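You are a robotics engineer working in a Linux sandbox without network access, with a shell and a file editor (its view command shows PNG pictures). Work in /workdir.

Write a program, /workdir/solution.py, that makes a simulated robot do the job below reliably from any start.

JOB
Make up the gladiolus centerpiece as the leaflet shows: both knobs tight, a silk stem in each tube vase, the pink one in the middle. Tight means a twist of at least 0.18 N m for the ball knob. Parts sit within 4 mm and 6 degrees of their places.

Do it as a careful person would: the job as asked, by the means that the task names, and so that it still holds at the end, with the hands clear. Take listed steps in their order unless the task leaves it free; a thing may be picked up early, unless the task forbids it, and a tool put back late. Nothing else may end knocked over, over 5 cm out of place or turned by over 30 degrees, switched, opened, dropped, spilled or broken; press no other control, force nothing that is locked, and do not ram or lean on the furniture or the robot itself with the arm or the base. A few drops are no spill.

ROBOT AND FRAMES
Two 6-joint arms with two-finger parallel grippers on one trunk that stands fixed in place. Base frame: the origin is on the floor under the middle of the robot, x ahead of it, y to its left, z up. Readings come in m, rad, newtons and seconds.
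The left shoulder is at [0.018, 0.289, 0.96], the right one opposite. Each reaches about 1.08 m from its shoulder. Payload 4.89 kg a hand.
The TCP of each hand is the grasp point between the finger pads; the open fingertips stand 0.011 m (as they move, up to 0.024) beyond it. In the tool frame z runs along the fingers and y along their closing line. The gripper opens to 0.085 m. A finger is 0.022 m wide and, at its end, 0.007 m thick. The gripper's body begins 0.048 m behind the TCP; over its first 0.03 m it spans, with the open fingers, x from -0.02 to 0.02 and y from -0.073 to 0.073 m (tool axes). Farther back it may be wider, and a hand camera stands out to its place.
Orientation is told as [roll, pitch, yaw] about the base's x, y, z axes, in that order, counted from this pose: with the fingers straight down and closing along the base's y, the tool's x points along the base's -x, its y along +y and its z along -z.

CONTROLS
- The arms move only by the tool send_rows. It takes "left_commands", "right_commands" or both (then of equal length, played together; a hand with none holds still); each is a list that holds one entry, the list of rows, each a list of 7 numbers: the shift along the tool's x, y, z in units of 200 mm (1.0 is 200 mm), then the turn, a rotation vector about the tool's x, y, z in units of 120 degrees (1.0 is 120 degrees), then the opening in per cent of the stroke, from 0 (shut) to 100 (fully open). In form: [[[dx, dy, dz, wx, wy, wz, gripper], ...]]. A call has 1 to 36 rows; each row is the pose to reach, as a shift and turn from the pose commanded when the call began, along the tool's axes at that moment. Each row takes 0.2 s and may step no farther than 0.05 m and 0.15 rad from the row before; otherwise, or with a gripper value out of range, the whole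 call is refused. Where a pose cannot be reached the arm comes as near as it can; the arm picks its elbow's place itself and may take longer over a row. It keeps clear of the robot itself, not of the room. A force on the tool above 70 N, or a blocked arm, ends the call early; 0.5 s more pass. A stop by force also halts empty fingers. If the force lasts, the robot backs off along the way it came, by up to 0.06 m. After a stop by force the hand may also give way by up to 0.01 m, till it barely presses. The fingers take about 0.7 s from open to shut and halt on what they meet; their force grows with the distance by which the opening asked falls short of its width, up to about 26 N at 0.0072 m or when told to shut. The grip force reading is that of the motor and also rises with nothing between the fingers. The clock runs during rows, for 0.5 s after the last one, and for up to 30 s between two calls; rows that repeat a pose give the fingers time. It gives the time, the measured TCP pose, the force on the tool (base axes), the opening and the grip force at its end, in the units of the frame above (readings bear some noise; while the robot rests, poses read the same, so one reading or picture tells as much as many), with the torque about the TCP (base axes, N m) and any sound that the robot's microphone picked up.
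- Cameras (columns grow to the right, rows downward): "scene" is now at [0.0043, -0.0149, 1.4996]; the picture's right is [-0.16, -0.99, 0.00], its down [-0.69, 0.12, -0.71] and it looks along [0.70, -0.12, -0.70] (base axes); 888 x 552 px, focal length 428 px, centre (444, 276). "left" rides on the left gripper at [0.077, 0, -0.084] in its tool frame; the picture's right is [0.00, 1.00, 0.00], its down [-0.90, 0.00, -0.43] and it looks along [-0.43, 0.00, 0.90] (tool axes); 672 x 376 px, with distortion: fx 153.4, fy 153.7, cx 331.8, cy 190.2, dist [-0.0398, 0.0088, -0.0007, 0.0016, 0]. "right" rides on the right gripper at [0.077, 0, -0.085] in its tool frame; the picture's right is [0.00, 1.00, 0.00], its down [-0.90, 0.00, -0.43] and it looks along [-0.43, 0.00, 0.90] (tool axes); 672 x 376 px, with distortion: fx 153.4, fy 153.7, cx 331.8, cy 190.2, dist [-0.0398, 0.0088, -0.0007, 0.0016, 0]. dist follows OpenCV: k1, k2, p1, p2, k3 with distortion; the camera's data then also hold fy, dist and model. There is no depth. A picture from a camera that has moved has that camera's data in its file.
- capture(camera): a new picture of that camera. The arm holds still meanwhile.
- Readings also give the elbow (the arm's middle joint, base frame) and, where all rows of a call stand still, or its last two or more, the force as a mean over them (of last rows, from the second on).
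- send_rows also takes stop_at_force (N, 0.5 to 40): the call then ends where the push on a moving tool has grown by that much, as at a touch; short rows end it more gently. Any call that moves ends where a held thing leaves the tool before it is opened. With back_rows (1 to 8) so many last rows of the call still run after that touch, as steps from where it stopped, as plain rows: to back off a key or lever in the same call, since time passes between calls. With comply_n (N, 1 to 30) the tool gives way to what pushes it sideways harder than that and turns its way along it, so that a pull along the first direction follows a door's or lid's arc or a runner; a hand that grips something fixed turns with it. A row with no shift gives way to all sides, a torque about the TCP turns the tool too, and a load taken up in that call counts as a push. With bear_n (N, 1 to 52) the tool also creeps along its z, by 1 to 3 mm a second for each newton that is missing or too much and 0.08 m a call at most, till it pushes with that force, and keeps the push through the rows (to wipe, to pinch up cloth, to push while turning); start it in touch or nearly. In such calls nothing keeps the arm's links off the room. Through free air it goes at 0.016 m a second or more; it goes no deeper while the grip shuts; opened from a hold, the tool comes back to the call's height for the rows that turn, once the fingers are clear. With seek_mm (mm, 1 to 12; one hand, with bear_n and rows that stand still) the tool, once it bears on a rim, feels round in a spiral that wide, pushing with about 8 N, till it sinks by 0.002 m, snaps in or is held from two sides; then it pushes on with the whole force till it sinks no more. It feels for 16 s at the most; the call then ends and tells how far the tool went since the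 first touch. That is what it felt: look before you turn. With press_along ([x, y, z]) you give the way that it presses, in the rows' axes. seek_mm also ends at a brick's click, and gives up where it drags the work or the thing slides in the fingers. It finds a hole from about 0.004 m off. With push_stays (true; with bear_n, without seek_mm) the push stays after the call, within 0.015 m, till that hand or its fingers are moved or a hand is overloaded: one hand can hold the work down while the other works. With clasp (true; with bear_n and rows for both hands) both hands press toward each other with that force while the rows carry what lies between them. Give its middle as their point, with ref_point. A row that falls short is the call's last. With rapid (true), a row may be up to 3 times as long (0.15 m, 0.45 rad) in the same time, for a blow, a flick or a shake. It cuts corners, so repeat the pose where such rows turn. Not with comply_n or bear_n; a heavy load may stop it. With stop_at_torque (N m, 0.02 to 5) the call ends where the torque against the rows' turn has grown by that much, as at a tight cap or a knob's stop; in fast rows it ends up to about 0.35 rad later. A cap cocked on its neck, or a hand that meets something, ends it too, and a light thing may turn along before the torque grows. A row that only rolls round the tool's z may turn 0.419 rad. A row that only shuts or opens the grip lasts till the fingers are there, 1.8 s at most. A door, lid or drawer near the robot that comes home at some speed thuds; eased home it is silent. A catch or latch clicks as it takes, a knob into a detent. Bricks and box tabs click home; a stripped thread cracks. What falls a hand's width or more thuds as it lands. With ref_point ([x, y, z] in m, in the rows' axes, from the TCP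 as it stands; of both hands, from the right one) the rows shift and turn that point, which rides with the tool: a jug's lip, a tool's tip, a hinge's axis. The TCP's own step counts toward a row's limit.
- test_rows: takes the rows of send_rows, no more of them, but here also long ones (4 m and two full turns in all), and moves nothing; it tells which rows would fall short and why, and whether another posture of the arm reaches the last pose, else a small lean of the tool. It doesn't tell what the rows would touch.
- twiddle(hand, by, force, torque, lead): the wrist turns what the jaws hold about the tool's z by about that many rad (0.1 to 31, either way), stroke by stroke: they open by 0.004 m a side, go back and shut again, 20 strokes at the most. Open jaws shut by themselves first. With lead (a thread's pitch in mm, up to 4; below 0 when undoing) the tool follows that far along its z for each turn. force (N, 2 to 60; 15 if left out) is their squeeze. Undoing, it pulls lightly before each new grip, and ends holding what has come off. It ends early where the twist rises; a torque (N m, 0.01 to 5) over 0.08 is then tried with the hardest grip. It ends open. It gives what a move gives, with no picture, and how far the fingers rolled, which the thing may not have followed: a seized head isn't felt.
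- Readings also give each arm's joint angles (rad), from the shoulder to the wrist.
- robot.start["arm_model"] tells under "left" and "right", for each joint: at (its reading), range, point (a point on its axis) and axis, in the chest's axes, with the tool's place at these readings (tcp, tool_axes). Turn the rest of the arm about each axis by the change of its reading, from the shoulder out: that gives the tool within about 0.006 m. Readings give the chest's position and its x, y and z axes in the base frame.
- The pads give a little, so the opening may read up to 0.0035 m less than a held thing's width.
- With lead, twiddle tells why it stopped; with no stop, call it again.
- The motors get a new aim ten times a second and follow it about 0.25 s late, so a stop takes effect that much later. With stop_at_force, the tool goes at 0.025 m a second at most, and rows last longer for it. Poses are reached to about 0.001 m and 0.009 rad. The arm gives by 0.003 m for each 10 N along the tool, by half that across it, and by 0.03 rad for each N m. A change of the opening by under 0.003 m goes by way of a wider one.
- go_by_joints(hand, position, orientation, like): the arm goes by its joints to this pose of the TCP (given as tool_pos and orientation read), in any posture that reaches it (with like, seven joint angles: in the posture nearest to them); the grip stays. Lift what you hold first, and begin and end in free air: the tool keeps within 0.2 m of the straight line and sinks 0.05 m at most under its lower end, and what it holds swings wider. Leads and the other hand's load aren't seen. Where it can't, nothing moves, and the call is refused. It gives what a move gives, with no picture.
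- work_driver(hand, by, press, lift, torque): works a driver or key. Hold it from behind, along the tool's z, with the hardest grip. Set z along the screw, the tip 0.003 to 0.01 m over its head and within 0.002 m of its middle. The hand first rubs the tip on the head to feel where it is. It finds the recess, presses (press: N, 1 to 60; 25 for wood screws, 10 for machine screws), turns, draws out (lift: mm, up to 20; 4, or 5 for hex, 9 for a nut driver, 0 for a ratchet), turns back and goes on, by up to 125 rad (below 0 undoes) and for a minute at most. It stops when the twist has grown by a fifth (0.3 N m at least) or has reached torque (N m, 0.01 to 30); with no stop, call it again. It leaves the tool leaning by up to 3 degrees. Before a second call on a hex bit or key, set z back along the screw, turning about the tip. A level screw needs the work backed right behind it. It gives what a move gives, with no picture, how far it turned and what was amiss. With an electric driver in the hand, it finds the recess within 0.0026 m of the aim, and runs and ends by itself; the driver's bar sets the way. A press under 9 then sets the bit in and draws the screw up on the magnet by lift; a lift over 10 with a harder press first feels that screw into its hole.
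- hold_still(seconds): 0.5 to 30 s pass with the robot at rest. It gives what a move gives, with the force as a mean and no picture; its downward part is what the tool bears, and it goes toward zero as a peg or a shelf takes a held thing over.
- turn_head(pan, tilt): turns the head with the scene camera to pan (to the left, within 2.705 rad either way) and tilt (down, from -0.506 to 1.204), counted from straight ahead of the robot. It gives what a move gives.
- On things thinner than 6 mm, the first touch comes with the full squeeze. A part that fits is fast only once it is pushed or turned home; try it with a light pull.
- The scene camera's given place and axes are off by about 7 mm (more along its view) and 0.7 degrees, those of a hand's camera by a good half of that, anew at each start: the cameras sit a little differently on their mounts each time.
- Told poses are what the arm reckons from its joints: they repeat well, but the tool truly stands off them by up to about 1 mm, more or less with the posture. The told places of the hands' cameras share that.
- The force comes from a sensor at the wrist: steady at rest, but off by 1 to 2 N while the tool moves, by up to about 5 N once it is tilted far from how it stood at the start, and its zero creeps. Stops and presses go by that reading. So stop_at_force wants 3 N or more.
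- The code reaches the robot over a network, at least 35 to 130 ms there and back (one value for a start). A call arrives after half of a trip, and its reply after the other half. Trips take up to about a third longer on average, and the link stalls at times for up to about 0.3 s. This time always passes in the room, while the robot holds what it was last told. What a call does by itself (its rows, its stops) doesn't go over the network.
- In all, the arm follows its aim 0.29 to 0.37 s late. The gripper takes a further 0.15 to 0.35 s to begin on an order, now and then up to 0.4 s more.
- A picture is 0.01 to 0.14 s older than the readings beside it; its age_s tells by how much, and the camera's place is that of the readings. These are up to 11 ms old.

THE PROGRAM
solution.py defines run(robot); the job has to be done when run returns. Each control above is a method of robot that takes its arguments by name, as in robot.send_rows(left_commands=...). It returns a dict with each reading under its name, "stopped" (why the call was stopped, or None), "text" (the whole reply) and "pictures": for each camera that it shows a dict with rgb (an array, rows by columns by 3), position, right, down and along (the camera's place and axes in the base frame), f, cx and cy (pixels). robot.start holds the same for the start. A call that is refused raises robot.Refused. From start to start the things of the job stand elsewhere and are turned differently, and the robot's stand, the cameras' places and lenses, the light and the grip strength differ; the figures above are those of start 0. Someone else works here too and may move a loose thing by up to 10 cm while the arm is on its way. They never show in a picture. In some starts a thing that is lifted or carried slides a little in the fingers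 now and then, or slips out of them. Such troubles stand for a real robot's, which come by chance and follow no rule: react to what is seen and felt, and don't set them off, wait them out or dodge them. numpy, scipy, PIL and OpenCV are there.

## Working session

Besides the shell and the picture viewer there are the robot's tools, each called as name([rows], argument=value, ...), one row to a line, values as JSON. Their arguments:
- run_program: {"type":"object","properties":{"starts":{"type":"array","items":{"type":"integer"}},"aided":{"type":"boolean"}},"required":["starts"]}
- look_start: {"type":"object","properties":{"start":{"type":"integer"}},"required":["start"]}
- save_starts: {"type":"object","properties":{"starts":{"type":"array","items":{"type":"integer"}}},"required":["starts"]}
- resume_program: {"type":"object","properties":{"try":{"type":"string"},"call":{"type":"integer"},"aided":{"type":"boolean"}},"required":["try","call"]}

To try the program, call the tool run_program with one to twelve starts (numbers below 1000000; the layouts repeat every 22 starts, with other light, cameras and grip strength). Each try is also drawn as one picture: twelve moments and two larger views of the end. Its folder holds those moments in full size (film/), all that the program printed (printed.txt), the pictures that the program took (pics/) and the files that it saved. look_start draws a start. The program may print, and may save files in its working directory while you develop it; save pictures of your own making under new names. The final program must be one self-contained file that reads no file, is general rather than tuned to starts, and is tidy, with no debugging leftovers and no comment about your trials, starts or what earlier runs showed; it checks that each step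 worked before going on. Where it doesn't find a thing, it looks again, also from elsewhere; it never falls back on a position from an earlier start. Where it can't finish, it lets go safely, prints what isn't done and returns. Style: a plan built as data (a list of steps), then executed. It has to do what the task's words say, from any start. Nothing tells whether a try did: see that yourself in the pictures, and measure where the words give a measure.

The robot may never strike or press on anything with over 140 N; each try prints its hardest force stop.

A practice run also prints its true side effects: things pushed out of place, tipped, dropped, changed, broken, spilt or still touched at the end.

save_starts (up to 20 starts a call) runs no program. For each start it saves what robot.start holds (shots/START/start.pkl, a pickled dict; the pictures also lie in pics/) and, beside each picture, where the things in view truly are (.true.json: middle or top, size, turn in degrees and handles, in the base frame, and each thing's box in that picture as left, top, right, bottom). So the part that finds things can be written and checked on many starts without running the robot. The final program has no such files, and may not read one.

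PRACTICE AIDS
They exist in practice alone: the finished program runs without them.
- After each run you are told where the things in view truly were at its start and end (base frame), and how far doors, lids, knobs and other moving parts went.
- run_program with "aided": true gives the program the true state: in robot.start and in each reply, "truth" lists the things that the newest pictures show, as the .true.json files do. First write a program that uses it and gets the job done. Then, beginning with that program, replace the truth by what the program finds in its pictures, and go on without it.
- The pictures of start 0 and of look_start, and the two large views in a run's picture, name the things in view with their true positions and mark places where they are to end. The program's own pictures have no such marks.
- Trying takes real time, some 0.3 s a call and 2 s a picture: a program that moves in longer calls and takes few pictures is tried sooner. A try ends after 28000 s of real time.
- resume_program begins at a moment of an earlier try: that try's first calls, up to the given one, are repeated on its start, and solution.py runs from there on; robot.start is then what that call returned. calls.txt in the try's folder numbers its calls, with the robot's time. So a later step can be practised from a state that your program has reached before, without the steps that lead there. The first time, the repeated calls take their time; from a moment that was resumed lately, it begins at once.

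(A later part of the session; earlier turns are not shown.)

run_program(starts=[44,45,46,47,48,49,50,51,52,53,54,55])

```text
start 44: the program ran to its end; ended at 1144 s after 422 calls; force stops 0; side effects: none; picture: runs/034_start44/film.png
truly, at the start (base frame, m): vase stand base middle [0.824, -0.288, 0.804], turned 2.0 degrees; top rail middle [0.86, -0.182, 0.746], turned 173.0 degrees; tube vase middle [0.66, 0.052, 0.812], turned -74.0 degrees; silk gladiolus middle [0.819, -0.533, 0.776], turned -83.0 degrees; tube vase middle [0.796, 0.188, 0.812], turned -80.0 degrees; silk gladiolus middle [0.828, -0.608, 0.776], turned -83.0 degrees; tube vase middle [0.831, -0.01, 0.812], turned 17.0 degrees; silk gladiolus middle [0.809, -0.459, 0.776], turned -83.0 degrees; ball knob middle [0.652, -0.099, 0.757], turned 46.0 degrees; ball knob middle [0.732, 0.186, 0.757], turned 175.0 degrees; stem rest middle [0.811, -0.534, 0.759], turned -83.0 degrees; garage door remote middle [0.76, 0.34, 0.748], turned 7.0 degrees; blue mailer right inner wall middle [0.745, 0.443, 0.741], turned to -0.0 degrees (shut 90.0, open 0.0)
truly, at the end (base frame, m): vase stand base middle [0.787, -0.288, 0.804], turned -7.0 degrees; top rail middle [0.787, -0.288, 0.854], turned 173.0 degrees; tube vase middle [0.857, -0.296, 0.824], turned -66.0 degrees; silk gladiolus middle [0.855, -0.287, 0.939], turned -44.0 degrees; tube vase middle [0.719, -0.28, 0.824], turned -105.0 degrees; silk gladiolus middle [0.791, -0.279, 0.938], turned -55.0 degrees; tube vase middle [0.787, -0.289, 0.824], turned 71.0 degrees; silk gladiolus middle [0.726, -0.273, 0.939], turned -73.0 degrees; ball knob middle [0.67, -0.274, 0.877], turned -94.0 degrees
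truly, parts that move: blue mailer right inner wall turns from 90 (shut) to 0 (open) degrees: -0 at the start, -0 to -0 on the way, -0 at the end; blue mailer right wall top turns from 90 (shut) to 0 (open) degrees: -0 at the start, -0 to -0 on the way, -0 at the end; blue mailer right outer wall turns from 90 (shut) to 0 (open) degrees: -0 at the start, -0 to -0 on the way, -0 at the end; blue mailer right front ear turns from 90 (shut) to 0 (open) degrees: -0 at the start, -0 to -0 on the way, -0 at the end; blue mailer right back ear turns from 90 (shut) to 0 (open) degrees: 0 at the start, 0 to 0 on the way, 0 at the end
stand a tube vase in the near hole: the tube vase has slipped out of the right hand
The centerpiece is made up.
end t1144 cpu 37 calls 422 pics 89

start 45: the program ran to its end; ended at 1944 s after 662 calls; force stops 0; side effects: none; picture: runs/034_start45/film.png
truly, at the start (base frame, m): vase stand base middle [0.76, -0.173, 0.804], turned 44.0 degrees; top rail middle [0.79, 0.003, 0.746], turned 3.0 degrees; tube vase middle [0.674, 0.214, 0.812], turned 87.0 degrees; silk gladiolus middle [0.827, -0.484, 0.776], turned -81.0 degrees; tube vase middle [0.827, 0.229, 0.812], turned 173.0 degrees; silk gladiolus middle [0.839, -0.558, 0.776], turned -81.0 degrees; tube vase middle [0.975, 0.004, 0.812], turned -166.0 degrees; silk gladiolus middle [0.816, -0.41, 0.776], turned -81.0 degrees; ball knob middle [0.769, 0.214, 0.757], turned -154.0 degrees; ball knob middle [0.703, 0.108, 0.757], turned -91.0 degrees; garage door remote middle [0.76, 0.39, 0.748], turned 7.0 degrees; blue mailer right inner wall middle [0.745, 0.493, 0.741], turned to -0.0 degrees (shut 90.0, open 0.0); blue mailer right front ear middle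 [0.671, 0.57, 0.741], turned to -0.0 degrees (shut 90.0, open 0.0); blue mailer right wall top middle [0.745, 0.525, 0.741], turned to -0.0 degrees (shut 90.0, open 0.0); blue mailer right outer wall middle [0.745, 0.557, 0.741], turned to -0.0 degrees (shut 90.0, open 0.0); blue mailer front wall middle [0.67, 0.67, 0.741], turned to 0.0 degrees (shut 90.0, open 0.0)
truly, at the end (base frame, m): vase stand base middle [0.756, -0.175, 0.804], turned 43.0 degrees; top rail middle [0.755, -0.175, 0.854], turned 43.0 degrees; tube vase middle [0.807, -0.127, 0.824], turned 42.0 degrees; silk gladiolus middle [0.71, -0.217, 0.939], turned 62.0 degrees; tube vase middle [0.756, -0.174, 0.824], turned 125.0 degrees; silk gladiolus middle [0.761, -0.165, 0.938], turned -55.0 degrees; tube vase middle [0.704, -0.223, 0.825], turned -169.0 degrees; silk gladiolus middle [0.812, -0.119, 0.939], turned -95.0 degrees; ball knob middle [0.842, -0.094, 0.877], turned 55.0 degrees; ball knob middle [0.67, -0.255, 0.877], turned 51.0 degrees
truly, parts that move: blue mailer right inner wall turns from 90 (shut) to 0 (open) degrees: -0 at the start, -0 to -0 on the way, -0 at the end; blue mailer right front ear turns from 90 (shut) to 0 (open) degrees: -0 at the start, -0 to -0 on the way, -0 at the end; blue mailer right wall top turns from 90 (shut) to 0 (open) degrees: -0 at the start, -0 to -0 on the way, -0 at the end; blue mailer right outer wall turns from 90 (shut) to 0 (open) degrees: -0 at the start, -0 to -0 on the way, -0 at the end; blue mailer front wall turns from 90 (shut) to 0 (open) degrees: 0 at the start, 0 to 0 on the way, 0 at the end; blue mailer right back ear turns from 90 (shut) to 0 (open) degrees: 0 at the start, 0 to 0 on the way, 0 at the end
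set the rail on the posts: the rail has slipped out of the right hand
screw a knob onto the far post: the knob has slipped out of the right hand
put a white stem in the near vase: the stem does not go into its vase
put a white stem in the near vase: the stem does not go into its vase
put a white stem in the near vase: the stem does not go into its vase
put a white stem in the near vase: the stem does not go into its vase
put a white stem in the near vase: the stem does not go into its vase
The centerpiece is made up.
end t1944 cpu 125 calls 662 pics 172

start 46: the program ran to its end; ended at 1106 s after 371 calls; force stops 0; side effects: none; picture: runs/034_start46/film.png
truly, at the start (base frame, m): vase stand base middle [0.83, -0.169, 0.804], turned 170.0 degrees; top rail middle [0.834, 0.08, 0.746], turned 3.0 degrees; tube vase middle [0.665, 0.078, 0.812], turned 105.0 degrees; silk gladiolus middle [0.877, -0.394, 0.776], turned -96.0 degrees; tube vase middle [0.778, -0.016, 0.812], turned 2.0 degrees; silk gladiolus middle [0.869, -0.468, 0.776], turned -96.0 degrees; tube vase middle [0.946, -0.031, 0.812], turned 129.0 degrees; silk gladiolus middle [0.885, -0.319, 0.776], turned -96.0 degrees; ball knob middle [0.745, 0.265, 0.757], turned -120.0 degrees; ball knob middle [0.801, 0.275, 0.757], turned 5.0 degrees; garage door remote middle [0.76, 0.44, 0.748], turned 7.0 degrees; tube holder middle [0.86, 0.195, 0.753], turned -90.0 degrees; blue mailer right inner wall middle [0.745, 0.543, 0.741], turned to -0.0 degrees (shut 90.0, open 0.0); stem rest middle [0.869, -0.393, 0.759], turned -96.0 degrees; blue mailer right wall top middle [0.745, 0.575, 0.741], turned to -0.0 degrees (shut 90.0, open 0.0); blue mailer right front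 ear middle [0.671, 0.62, 0.741], turned to -0.0 degrees (shut 90.0, open 0.0)
truly, at the end (base frame, m): vase stand base middle [0.779, -0.169, 0.804], turned 160.0 degrees; top rail middle [0.779, -0.168, 0.854], turned -20.0 degrees; tube vase middle [0.845, -0.193, 0.824], turned 100.0 degrees; silk gladiolus middle [0.843, -0.183, 0.939], turned -38.0 degrees; tube vase middle [0.78, -0.169, 0.824], turned 42.0 degrees; silk gladiolus middle [0.784, -0.159, 0.938], turned -55.0 degrees; tube vase middle [0.713, -0.145, 0.824], turned 123.0 degrees; silk gladiolus middle [0.723, -0.141, 0.938], turned -96.0 degrees; ball knob middle [0.669, -0.129, 0.877], turned -39.0 degrees
truly, parts that move: blue mailer right inner wall turns from 90 (shut) to 0 (open) degrees: -0 at the start, -0 to -0 on the way, -0 at the end; blue mailer right wall top turns from 90 (shut) to 0 (open) degrees: -0 at the start, -0 to -0 on the way, -0 at the end; blue mailer right front ear turns from 90 (shut) to 0 (open) degrees: -0 at the start, -0 to -0 on the way, -0 at the end; blue mailer right outer wall turns from 90 (shut) to 0 (open) degrees: -0 at the start, -0 to -0 on the way, -0 at the end; blue mailer right back ear turns from 90 (shut) to 0 (open) degrees: 0 at the start, 0 to 0 on the way, 0 at the end
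stand a tube vase in the middle hole: the tube vase is not down in its socket
The centerpiece is made up.
end t1106 cpu 29 calls 371 pics 89

start 47: the program ran to its end; ended at 1029 s after 339 calls; force stops 0; side effects: none; picture: runs/034_start47/film.png
truly, at the start (base frame, m): vase stand base middle [0.869, -0.225, 0.804], turned -11.0 degrees; top rail middle [0.65, 0.059, 0.746], turned 95.0 degrees; tube vase middle [0.906, -0.037, 0.818], turned -79.0 degrees; silk gladiolus middle [0.805, -0.526, 0.776], turned -93.0 degrees; tube vase middle [0.877, 0.149, 0.812], turned 160.0 degrees; silk gladiolus middle [0.801, -0.601, 0.776], turned -93.0 degrees; tube vase middle [0.826, 0.155, 0.812], turned 43.0 degrees; silk gladiolus middle [0.809, -0.451, 0.776], turned -93.0 degrees; ball knob middle [0.787, 0.077, 0.757], turned -116.0 degrees; ball knob middle [0.835, -0.115, 0.757], turned -117.0 degrees; garage door remote middle [0.76, 0.34, 0.748], turned 7.0 degrees; stem rest middle [0.797, -0.525, 0.759], turned -93.0 degrees; blue mailer right inner wall middle [0.745, 0.443, 0.741], turned to -0.0 degrees (shut 90.0, open 0.0)
truly, at the end (base frame, m): vase stand base middle [0.807, -0.246, 0.804], turned -29.0 degrees; top rail middle [0.807, -0.246, 0.854], turned -30.0 degrees; tube vase middle [0.868, -0.28, 0.824], turned -94.0 degrees; silk gladiolus middle [0.757, -0.209, 0.938], turned -94.0 degrees; tube vase middle [0.746, -0.212, 0.824], turned 115.0 degrees; silk gladiolus middle [0.817, -0.244, 0.939], turned -80.0 degrees; tube vase middle [0.807, -0.246, 0.824], turned 89.0 degrees; silk gladiolus middle [0.873, -0.271, 0.938], turned -55.0 degrees; ball knob middle [0.705, -0.188, 0.877], turned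 -106.0 degrees
truly, parts that move: blue mailer right inner wall turns from 90 (shut) to 0 (open) degrees: -0 at the start, -0 to -0 on the way, -0 at the end; blue mailer right wall top turns from 90 (shut) to 0 (open) degrees: -0 at the start, -0 to -0 on the way, -0 at the end; blue mailer right outer wall turns from 90 (shut) to 0 (open) degrees: -0 at the start, -0 to -0 on the way, -0 at the end; blue mailer right front ear turns from 90 (shut) to 0 (open) degrees: -0 at the start, -0 to -0 on the way, -0 at the end; blue mailer right back ear turns from 90 (shut) to 0 (open) degrees: 0 at the start, 0 to 0 on the way, 0 at the end; blue mailer right lid wing turns from 90 (shut) to 0 (open) degrees: 0 at the start, 0 to 0 on the way, 0 at the end
The centerpiece is made up.
end t1029 cpu 24 calls 339 pics 79

start 48: the program ran to its end; ended at 1089 s after 345 calls; force stops 0; side effects: none; picture: runs/034_start48/film.png
truly, at the start (base frame, m): vase stand base middle [0.777, -0.061, 0.804], turned -162.0 degrees; top rail middle [0.875, 0.17, 0.746], turned -3.0 degrees; tube vase middle [0.659, 0.251, 0.812], turned 83.0 degrees; silk gladiolus middle [0.819, -0.321, 0.776], turned -90.0 degrees; tube vase middle [0.84, 0.239, 0.812], turned 42.0 degrees; silk gladiolus middle [0.818, -0.396, 0.776], turned -90.0 degrees; tube vase middle [0.86, 0.397, 0.812], turned 91.0 degrees; silk gladiolus middle [0.819, -0.246, 0.776], turned -90.0 degrees; ball knob middle [0.79, 0.358, 0.757], turned 26.0 degrees; ball knob middle [0.721, 0.285, 0.757], turned -77.0 degrees; stem rest middle [0.811, -0.321, 0.759], turned -90.0 degrees; garage door remote middle [0.76, 0.54, 0.748], turned 7.0 degrees
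truly, at the end (base frame, m): vase stand base middle [0.756, -0.04, 0.804], turned -126.0 degrees; top rail middle [0.756, -0.04, 0.854], turned 54.0 degrees; tube vase middle [0.797, 0.016, 0.824], turned 48.0 degrees; silk gladiolus middle [0.72, -0.087, 0.938], turned -40.0 degrees; tube vase middle [0.756, -0.04, 0.824], turned 10.0 degrees; silk gladiolus middle [0.754, -0.03, 0.938], turned -43.0 degrees; tube vase middle [0.716, -0.097, 0.824], turned 85.0 degrees; silk gladiolus middle [0.803, 0.024, 0.939], turned -75.0 degrees; ball knob middle [0.825, 0.055, 0.877], turned -105.0 degrees; ball knob middle [0.687, -0.136, 0.877], turned -117.0 degrees
truly, parts that move: blue mailer right inner wall turns from 90 (shut) to 0 (open) degrees: -0 at the start, -0 to -0 on the way, -0 at the end; blue mailer right wall top turns from 90 (shut) to 0 (open) degrees: -0 at the start, -0 to -0 on the way, -0 at the end; blue mailer right outer wall turns from 90 (shut) to 0 (open) degrees: -0 at the start, -0 to -0 on the way, -0 at the end; blue mailer right front ear turns from 90 (shut) to 0 (open) degrees: -0 at the start, -0 to -0 on the way, -0 at the end; blue mailer right back ear turns from 90 (shut) to 0 (open) degrees: 0 at the start, 0 to 0 on the way, 0 at the end
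The centerpiece is made up.
end t1089 cpu 21 calls 345 pics 78

start 49: the program ran to its end; ended at 1078 s after 336 calls; force stops 0; side effects: none; picture: runs/034_start49/film.png
truly, at the start (base frame, m): vase stand base middle [0.791, -0.117, 0.804], turned 176.0 degrees; top rail middle [0.873, 0.094, 0.746], turned 1.0 degrees; tube vase middle [0.709, 0.296, 0.812], turned 9.0 degrees; silk gladiolus middle [0.833, -0.356, 0.776], turned -88.0 degrees; tube vase middle [0.854, 0.275, 0.818], turned -102.0 degrees; silk gladiolus middle [0.835, -0.431, 0.776], turned -88.0 degrees; tube vase middle [0.96, -0.094, 0.812], turned -156.0 degrees; silk gladiolus middle [0.831, -0.281, 0.776], turned -88.0 degrees; ball knob middle [0.774, 0.17, 0.757], turned 114.0 degrees; ball knob middle [0.72, 0.02, 0.757], turned -57.0 degrees; garage door remote middle [0.76, 0.49, 0.748], turned 7.0 degrees; tube holder middle [0.854, 0.275, 0.753], turned -102.0 degrees; stem rest middle [0.825, -0.357, 0.759], turned -88.0 degrees
truly, at the end (base frame, m): vase stand base middle [0.769, -0.118, 0.804], turned 157.0 degrees; top rail middle [0.769, -0.119, 0.854], turned -23.0 degrees; tube vase middle [0.769, -0.118, 0.824], turned -75.0 degrees; silk gladiolus middle [0.709, -0.082, 0.944], turned -107.0 degrees; tube vase middle [0.704, -0.091, 0.83], turned -170.0 degrees; silk gladiolus middle [0.774, -0.11, 0.939], turned -77.0 degrees; tube vase middle [0.834, -0.146, 0.824], turned -149.0 degrees; silk gladiolus middle [0.842, -0.139, 0.939], turned -65.0 degrees; ball knob middle [0.66, -0.072, 0.877], turned -6.0 degrees; ball knob middle [0.878, -0.164, 0.877], turned -40.0 degrees
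truly, parts that move: blue mailer right inner wall turns from 90 (shut) to 0 (open) degrees: -0 at the start, -0 to -0 on the way, -0 at the end; blue mailer right wall top turns from 90 (shut) to 0 (open) degrees: -0 at the start, -0 to -0 on the way, -0 at the end; blue mailer right outer wall turns from 90 (shut) to 0 (open) degrees: -0 at the start, -0 to -0 on the way, -0 at the end; blue mailer right front ear turns from 90 (shut) to 0 (open) degrees: -0 at the start, -0 to -0 on the way, -0 at the end; blue mailer right back ear turns from 90 (shut) to 0 (open) degrees: 0 at the start, 0 to 0 on the way, 0 at the end
The centerpiece is made up.
end t1078 cpu 24 calls 336 pics 77

start 50: the program ran to its end; ended at 1291 s after 413 calls; force stops 0; side effects: none; picture: runs/034_start50/film.png
truly, at the start (base frame, m): vase stand base middle [0.784, -0.284, 0.804], turned -168.0 degrees; top rail middle [0.826, -0.013, 0.746], turned 171.0 degrees; tube vase middle [0.643, 0.089, 0.812], turned 157.0 degrees; silk gladiolus middle [0.821, -0.54, 0.776], turned -94.0 degrees; tube vase middle [0.813, -0.177, 0.812], turned 176.0 degrees; silk gladiolus middle [0.815, -0.615, 0.776], turned -94.0 degrees; tube vase middle [0.808, -0.117, 0.812], turned -95.0 degrees; silk gladiolus middle [0.827, -0.465, 0.776], turned -94.0 degrees; ball knob middle [0.697, 0.245, 0.757], turned 39.0 degrees; ball knob middle [0.811, 0.174, 0.757], turned -69.0 degrees; stem rest middle [0.813, -0.54, 0.759], turned -94.0 degrees; garage door remote middle [0.76, 0.34, 0.748], turned 7.0 degrees; blue mailer right inner wall middle [0.745, 0.443, 0.741], turned to -0.0 degrees (shut 90.0, open 0.0); tube holder middle [0.86, 0.095, 0.753], turned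 -90.0 degrees; blue mailer right wall top middle [0.745, 0.475, 0.741], turned to -0.0 degrees (shut 90.0, open 0.0); blue mailer right front ear middle [0.671, 0.52, 0.741], turned to -0.0 degrees (shut 90.0, open 0.0)
truly, at the end (base frame, m): vase stand base middle [0.786, -0.285, 0.804], turned -169.0 degrees; top rail middle [0.786, -0.285, 0.854], turned -169.0 degrees; tube vase middle [0.855, -0.272, 0.824], turned 93.0 degrees; silk gladiolus middle [0.718, -0.289, 0.939], turned -65.0 degrees; tube vase middle [0.718, -0.299, 0.824], turned 142.0 degrees; silk gladiolus middle [0.796, -0.283, 0.939], turned -114.0 degrees; tube vase middle [0.786, -0.285, 0.824], turned 126.0 degrees; silk gladiolus middle [0.854, -0.262, 0.939], turned -31.0 degrees; ball knob middle [0.902, -0.262, 0.877], turned -130.0 degrees; ball knob middle [0.67, -0.308, 0.877], turned -83.0 degrees
truly, parts that move: blue mailer right inner wall turns from 90 (shut) to 0 (open) degrees: -0 at the start, -0 to -0 on the way, -0 at the end; blue mailer right wall top turns from 90 (shut) to 0 (open) degrees: -0 at the start, -0 to -0 on the way, -0 at the end; blue mailer right front ear turns from 90 (shut) to 0 (open) degrees: -0 at the start, -0 to -0 on the way, -0 at the end; blue mailer right outer wall turns from 90 (shut) to 0 (open) degrees: -0 at the start, -0 to -0 on the way, -0 at the end; blue mailer right back ear turns from 90 (shut) to 0 (open) degrees: 0 at the start, 0 to 0 on the way, 0 at the end
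screw a knob onto the near post: the knob has slipped out of the left hand
stand a tube vase in the middle hole: the tube vase is not down in its socket
The centerpiece is made up.
end t1290 cpu 34 calls 413 pics 97

start 51: the program ran to its end; ended at 1049 s after 336 calls; force stops 0; side effects: none; picture: runs/034_start51/film.png
truly, at the start (base frame, m): vase stand base middle [0.818, -0.188, 0.804], turned 14.0 degrees; top rail middle [0.862, -0.022, 0.746], turned -158.0 degrees; tube vase middle [0.728, 0.247, 0.812], turned 22.0 degrees; silk gladiolus middle [0.819, -0.4, 0.776], turned -90.0 degrees; tube vase middle [0.87, 0.114, 0.812], turned -129.0 degrees; silk gladiolus middle [0.819, -0.475, 0.776], turned -90.0 degrees; tube vase middle [0.99, 0.234, 0.812], turned -21.0 degrees; silk gladiolus middle [0.819, -0.325, 0.776], turned -90.0 degrees; ball knob middle [0.662, 0.112, 0.757], turned 84.0 degrees; ball knob middle [0.747, 0.107, 0.757], turned 141.0 degrees; garage door remote middle [0.76, 0.44, 0.748], turned 7.0 degrees; blue mailer right inner wall middle [0.745, 0.543, 0.741], turned to -0.0 degrees (shut 90.0, open 0.0); blue mailer right wall top middle [0.745, 0.575, 0.741], turned to -0.0 degrees (shut 90.0, open 0.0); blue mailer right outer wall middle [0.745, 0.607, 0.741], turned to -0.0 degrees (shut 90.0, open 0.0); blue mailer right front ear middle [0.671, 0.62, 0.741], turned to -0.0 degrees (shut 90.0, open 0.0); blue mailer right back ear middle [0.819, 0.62, 0.741], turned to 0.0 degrees (shut 90.0, open 0.0)
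truly, at the end (base frame, m): vase stand base middle [0.776, -0.207, 0.804], turned 3.0 degrees; top rail middle [0.776, -0.207, 0.854], turned -177.0 degrees; tube vase middle [0.846, -0.204, 0.824], turned 10.0 degrees; silk gladiolus middle [0.709, -0.201, 0.938], turned -86.0 degrees; tube vase middle [0.776, -0.207, 0.824], turned -82.0 degrees; silk gladiolus middle [0.78, -0.197, 0.938], turned -51.0 degrees; tube vase middle [0.706, -0.21, 0.824], turned -35.0 degrees; silk gladiolus middle [0.848, -0.193, 0.938], turned -40.0 degrees; ball knob middle [0.894, -0.201, 0.877], turned -92.0 degrees; ball knob middle [0.658, -0.213, 0.877], turned 152.0 degrees
truly, parts that move: blue mailer right inner wall turns from 90 (shut) to 0 (open) degrees: -0 at the start, -0 to -0 on the way, -0 at the end; blue mailer right wall top turns from 90 (shut) to 0 (open) degrees: -0 at the start, -0 to -0 on the way, -0 at the end; blue mailer right outer wall turns from 90 (shut) to 0 (open) degrees: -0 at the start, -0 to -0 on the way, -0 at the end; blue mailer right front ear turns from 90 (shut) to 0 (open) degrees: -0 at the start, -0 to -0 on the way, -0 at the end; blue mailer right back ear turns from 90 (shut) to 0 (open) degrees: 0 at the start, 0 to 0 on the way, 0 at the end; blue mailer right lid wing turns from 90 (shut) to 0 (open) degrees: 0 at the start, 0 to 0 on the way, 0 at the end
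The centerpiece is made up.
end t1048 cpu 30 calls 336 pics 78

start 52: the program ran to its end; ended at 1294 s after 424 calls; force stops 0; side effects: none; picture: runs/034_start52/film.png
truly, at the start (base frame, m): vase stand base middle [0.824, -0.248, 0.804], turned -20.0 degrees; top rail middle [0.809, -0.08, 0.746], turned -17.0 degrees; tube vase middle [0.632, 0.047, 0.812], turned 100.0 degrees; silk gladiolus middle [0.811, -0.549, 0.776], turned -91.0 degrees; tube vase middle [0.834, 0.154, 0.812], turned 105.0 degrees; silk gladiolus middle [0.809, -0.624, 0.776], turned -91.0 degrees; tube vase middle [0.986, -0.073, 0.812], turned -127.0 degrees; silk gladiolus middle [0.812, -0.474, 0.776], turned -91.0 degrees; ball knob middle [0.68, 0.023, 0.757], turned -31.0 degrees; ball knob middle [0.73, 0.054, 0.757], turned 169.0 degrees; garage door remote middle [0.76, 0.34, 0.748], turned 7.0 degrees; tube holder middle [0.86, 0.095, 0.753], turned -90.0 degrees; blue mailer right inner wall middle [0.745, 0.443, 0.741], turned to -0.0 degrees (shut 90.0, open 0.0); stem rest middle [0.803, -0.549, 0.759], turned -91.0 degrees; blue mailer right wall top middle [0.745, 0.475, 0.741], turned to -0.0 degrees (shut 90.0, open 0.0); blue mailer right outer wall middle [0.745, 0.507, 0.741], turned to -0.0 degrees (shut 90.0, open 0.0)
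truly, at the end (base frame, m): vase stand base middle [0.803, -0.247, 0.804], turned -29.0 degrees; top rail middle [0.802, -0.247, 0.854], turned -29.0 degrees; tube vase middle [0.863, -0.281, 0.824], turned 86.0 degrees; silk gladiolus middle [0.751, -0.209, 0.939], turned -118.0 degrees; tube vase middle [0.802, -0.247, 0.824], turned 121.0 degrees; silk gladiolus middle [0.808, -0.239, 0.939], turned -82.0 degrees; tube vase middle [0.741, -0.212, 0.824], turned -156.0 degrees; silk gladiolus middle [0.872, -0.278, 0.939], turned -50.0 degrees; ball knob middle [0.906, -0.304, 0.877], turned 31.0 degrees; ball knob middle [0.7, -0.19, 0.877], turned -27.0 degrees
truly, parts that move: blue mailer right inner wall turns from 90 (shut) to 0 (open) degrees: -0 at the start, -0 to -0 on the way, -0 at the end; blue mailer right wall top turns from 90 (shut) to 0 (open) degrees: -0 at the start, -0 to -0 on the way, -0 at the end; blue mailer right outer wall turns from 90 (shut) to 0 (open) degrees: -0 at the start, -0 to -0 on the way, -0 at the end; blue mailer right front ear turns from 90 (shut) to 0 (open) degrees: -0 at the start, -0 to -0 on the way, -0 at the end; blue mailer right back ear turns from 90 (shut) to 0 (open) degrees: 0 at the start, 0 to 0 on the way, 0 at the end
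screw a knob onto the far post: the knob is not where it was
stand a tube vase in the far hole: the tube vase is not down in its socket
The centerpiece is made up.
end t1294 cpu 62 calls 424 pics 103

start 53: the program ran to its end; ended at 1066 s after 329 calls; force stops 0; side effects: none; picture: runs/034_start53/film.png
truly, at the start (base frame, m): vase stand base middle [0.823, -0.286, 0.804], turned -12.0 degrees; top rail middle [0.664, -0.047, 0.746], turned -84.0 degrees; tube vase middle [0.677, 0.179, 0.812], turned 100.0 degrees; silk gladiolus middle [0.815, -0.5, 0.776], turned -85.0 degrees; tube vase middle [0.913, 0.212, 0.812], turned 118.0 degrees; silk gladiolus middle [0.821, -0.575, 0.776], turned -85.0 degrees; tube vase middle [1.006, 0.123, 0.812], turned 146.0 degrees; silk gladiolus middle [0.808, -0.426, 0.776], turned -85.0 degrees; ball knob middle [0.665, 0.248, 0.757], turned 143.0 degrees; ball knob middle [0.784, 0.206, 0.757], turned -101.0 degrees; stem rest middle [0.807, -0.501, 0.759], turned -85.0 degrees; garage door remote middle [0.76, 0.34, 0.748], turned 7.0 degrees; blue mailer right inner wall middle [0.745, 0.443, 0.741], turned to -0.0 degrees (shut 90.0, open 0.0); tube holder middle [0.86, 0.095, 0.753], turned -90.0 degrees
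truly, at the end (base frame, m): vase stand base middle [0.82, -0.286, 0.804], turned -14.0 degrees; top rail middle [0.82, -0.286, 0.854], turned 166.0 degrees; tube vase middle [0.888, -0.302, 0.824], turned 101.0 degrees; silk gladiolus middle [0.76, -0.262, 0.939], turned -75.0 degrees; tube vase middle [0.821, -0.286, 0.824], turned 75.0 degrees; silk gladiolus middle [0.827, -0.278, 0.939], turned -48.0 degrees; tube vase middle [0.752, -0.269, 0.824], turned 132.0 degrees; silk gladiolus middle [0.886, -0.292, 0.938], turned -43.0 degrees; ball knob middle [0.935, -0.314, 0.877], turned 122.0 degrees; ball knob middle [0.705, -0.258, 0.877], turned -92.0 degrees
truly, parts that move: blue mailer right inner wall turns from 90 (shut) to 0 (open) degrees: -0 at the start, -0 to -0 on the way, -0 at the end; blue mailer right wall top turns from 90 (shut) to 0 (open) degrees: -0 at the start, -0 to -0 on the way, -0 at the end; blue mailer right outer wall turns from 90 (shut) to 0 (open) degrees: -0 at the start, -0 to -0 on the way, -0 at the end; blue mailer right front ear turns from 90 (shut) to 0 (open) degrees: -0 at the start, -0 to -0 on the way, -0 at the end; blue mailer right back ear turns from 90 (shut) to 0 (open) degrees: 0 at the start, 0 to 0 on the way, 0 at the end; blue mailer right lid wing turns from 90 (shut) to 0 (open) degrees: 0 at the start, 0 to 0 on the way, 0 at the end
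The centerpiece is made up.
end t1065 cpu 47 calls 329 pics 77

start 54: the program ran to its end; ended at 1265 s after 413 calls; force stops 0; side effects: none; picture: runs/034_start54/film.png
truly, at the start (base frame, m): vase stand base middle [0.789, -0.13, 0.804], turned 176.0 degrees; top rail middle [0.866, 0.116, 0.746], turned 7.0 degrees; tube vase middle [0.732, 0.223, 0.812], turned -49.0 degrees; silk gladiolus middle [0.96, -0.361, 0.776], turned -98.0 degrees; tube vase middle [0.74, 0.337, 0.812], turned 159.0 degrees; silk gladiolus middle [0.949, -0.435, 0.776], turned -98.0 degrees; tube vase middle [0.801, 0.033, 0.812], turned -61.0 degrees; silk gladiolus middle [0.97, -0.286, 0.776], turned -98.0 degrees; ball knob middle [0.65, 0.192, 0.757], turned -103.0 degrees; ball knob middle [0.691, 0.038, 0.757], turned 27.0 degrees; garage door remote middle [0.76, 0.49, 0.748], turned 7.0 degrees; blue mailer right inner wall middle [0.745, 0.593, 0.741], turned to -0.0 degrees (shut 90.0, open 0.0); blue mailer right wall top middle [0.745, 0.625, 0.741], turned to -0.0 degrees (shut 90.0, open 0.0); blue mailer right front ear middle [0.671, 0.67, 0.741], turned to -0.0 degrees (shut 90.0, open 0.0); blue mailer right outer wall middle [0.745, 0.657, 0.741], turned to -0.0 degrees (shut 90.0, open 0.0); tube holder middle [0.86, 0.245, 0.753], turned -90.0 degrees
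truly, at the end (base frame, m): vase stand base middle [0.768, -0.131, 0.804], turned 157.0 degrees; top rail middle [0.767, -0.131, 0.854], turned -23.0 degrees; tube vase middle [0.768, -0.131, 0.824], turned -131.0 degrees; silk gladiolus middle [0.827, -0.151, 0.939], turned -58.0 degrees; tube vase middle [0.702, -0.104, 0.824], turned 142.0 degrees; silk gladiolus middle [0.769, -0.123, 0.939], turned -102.0 degrees; tube vase middle [0.832, -0.158, 0.824], turned -68.0 degrees; silk gladiolus middle [0.705, -0.107, 0.939], turned -18.0 degrees; ball knob middle [0.659, -0.085, 0.877], turned 167.0 degrees; ball knob middle [0.876, -0.177, 0.877], turned 24.0 degrees
truly, parts that move: blue mailer right inner wall turns from 90 (shut) to 0 (open) degrees: -0 at the start, -0 to -0 on the way, -0 at the end; blue mailer right wall top turns from 90 (shut) to 0 (open) degrees: -0 at the start, -0 to -0 on the way, -0 at the end; blue mailer right front ear turns from 90 (shut) to 0 (open) degrees: -0 at the start, -0 to -0 on the way, -0 at the end; blue mailer right outer wall turns from 90 (shut) to 0 (open) degrees: -0 at the start, -0 to -0 on the way, -0 at the end; blue mailer right back ear turns from 90 (shut) to 0 (open) degrees: 0 at the start, 0 to 0 on the way, 0 at the end
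stand a tube vase in the near hole: the tube vase has slipped out of the left hand
put the pink stem in the middle vase: the stem does not go into its vase
The centerpiece is made up.
end t1265 cpu 39 calls 413 pics 99

start 55: the program ran to its end; ended at 1093 s after 342 calls; force stops 0; side effects: none; picture: runs/034_start55/film.png
truly, at the start (base frame, m): vase stand base middle [0.861, -0.125, 0.804], turned 165.0 degrees; top rail middle [0.831, 0.068, 0.746], turned -15.0 degrees; tube vase middle [0.845, 0.308, 0.812], turned 3.0 degrees; silk gladiolus middle [0.837, -0.361, 0.776], turned -86.0 degrees; tube vase middle [0.839, 0.361, 0.812], turned 64.0 degrees; silk gladiolus middle [0.843, -0.436, 0.776], turned -86.0 degrees; tube vase middle [1.024, 0.001, 0.812], turned -171.0 degrees; silk gladiolus middle [0.831, -0.286, 0.776], turned -86.0 degrees; ball knob middle [0.819, 0.42, 0.757], turned 95.0 degrees; ball knob middle [0.695, 0.217, 0.757], turned 134.0 degrees; stem rest middle [0.829, -0.362, 0.759], turned -86.0 degrees; garage door remote middle [0.76, 0.49, 0.748], turned 7.0 degrees
truly, at the end (base frame, m): vase stand base middle [0.78, -0.104, 0.804], turned 147.0 degrees; top rail middle [0.78, -0.104, 0.854], turned -33.0 degrees; tube vase middle [0.78, -0.104, 0.824], turned -75.0 degrees; silk gladiolus middle [0.73, -0.061, 0.939], turned -107.0 degrees; tube vase middle [0.839, -0.143, 0.824], turned 90.0 degrees; silk gladiolus middle [0.786, -0.096, 0.939], turned -85.0 degrees; tube vase middle [0.721, -0.065, 0.824], turned -158.0 degrees; silk gladiolus middle [0.838, -0.132, 0.939], turned -23.0 degrees; ball knob middle [0.681, -0.04, 0.877], turned -104.0 degrees; ball knob middle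 [0.879, -0.169, 0.877], turned 124.0 degrees
truly, parts that move: blue mailer right inner wall turns from 90 (shut) to 0 (open) degrees: -0 at the start, -0 to -0 on the way, -0 at the end; blue mailer right wall top turns from 90 (shut) to 0 (open) degrees: -0 at the start, -0 to -0 on the way, -0 at the end; blue mailer right outer wall turns from 90 (shut) to 0 (open) degrees: -0 at the start, -0 to -0 on the way, -0 at the end; blue mailer right front ear turns from 90 (shut) to 0 (open) degrees: -0 at the start, -0 to -0 on the way, -0 at the end; blue mailer right back ear turns from 90 (shut) to 0 (open) degrees: 0 at the start, 0 to 0 on the way, 0 at the end
The centerpiece is made up.
end t1092 cpu 23 calls 342 pics 79
```

```bash
cd /workdir && ls src runs | head -100 && wc -l src/*
```

```text
runs:
002_start1
004_start1
005_start1
006_start1
007_start1
008_start1
009_start1
010_start1
011_start1
012_start1
013_start1
014_start1
015_start1
016_start1
017_start1
018_start1
019_start1
020_start1
021_start1
022_start1
023_start1
024_start0
024_start1
024_start10
024_start2
024_start3
024_start4
024_start5
024_start6
024_start7
024_start8
024_start9
025_start11
025_start12
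025_start13
025_start14
025_start15
025_start16
025_start17
025_start18
025_start19
025_start20
025_start21
026_start1
027_start0
028_start1
028_start2
028_start3
028_start4
029_start2
030_start10
030_start11
030_start12
030_start5
030_start6
030_start7
030_start8
030_start9
031_start13
031_start14
031_start15
031_start16
031_start17
031_start18
031_start19
031_start21
032_start11
032_start12
032_start13
032_start16
032_start17
032_start18
032_start20
032_start7
033_start0
033_start1
033_start14
033_start15
033_start16
033_start19
033_start2
033_start21
033_start3
033_start4
034_start44
034_start45
034_start46
034_start47
034_start48
034_start49
034_start50
034_start51
034_start52
034_start53
034_start54
034_start55

src:
a_head.py
  119 src/a_head.py
   52 src/b_view.py
  227 src/c_fit.py
   33 src/d_hand.py
  162 src/e_arm.py
  192 src/f_kinds.py
   62 src/g_find.py
  240 src/h_bench.py
  319 src/i_plan.py
  541 src/j_job.py
   27 src/old_exp.txt
   87 src/z_dev.py
 2061 total
```

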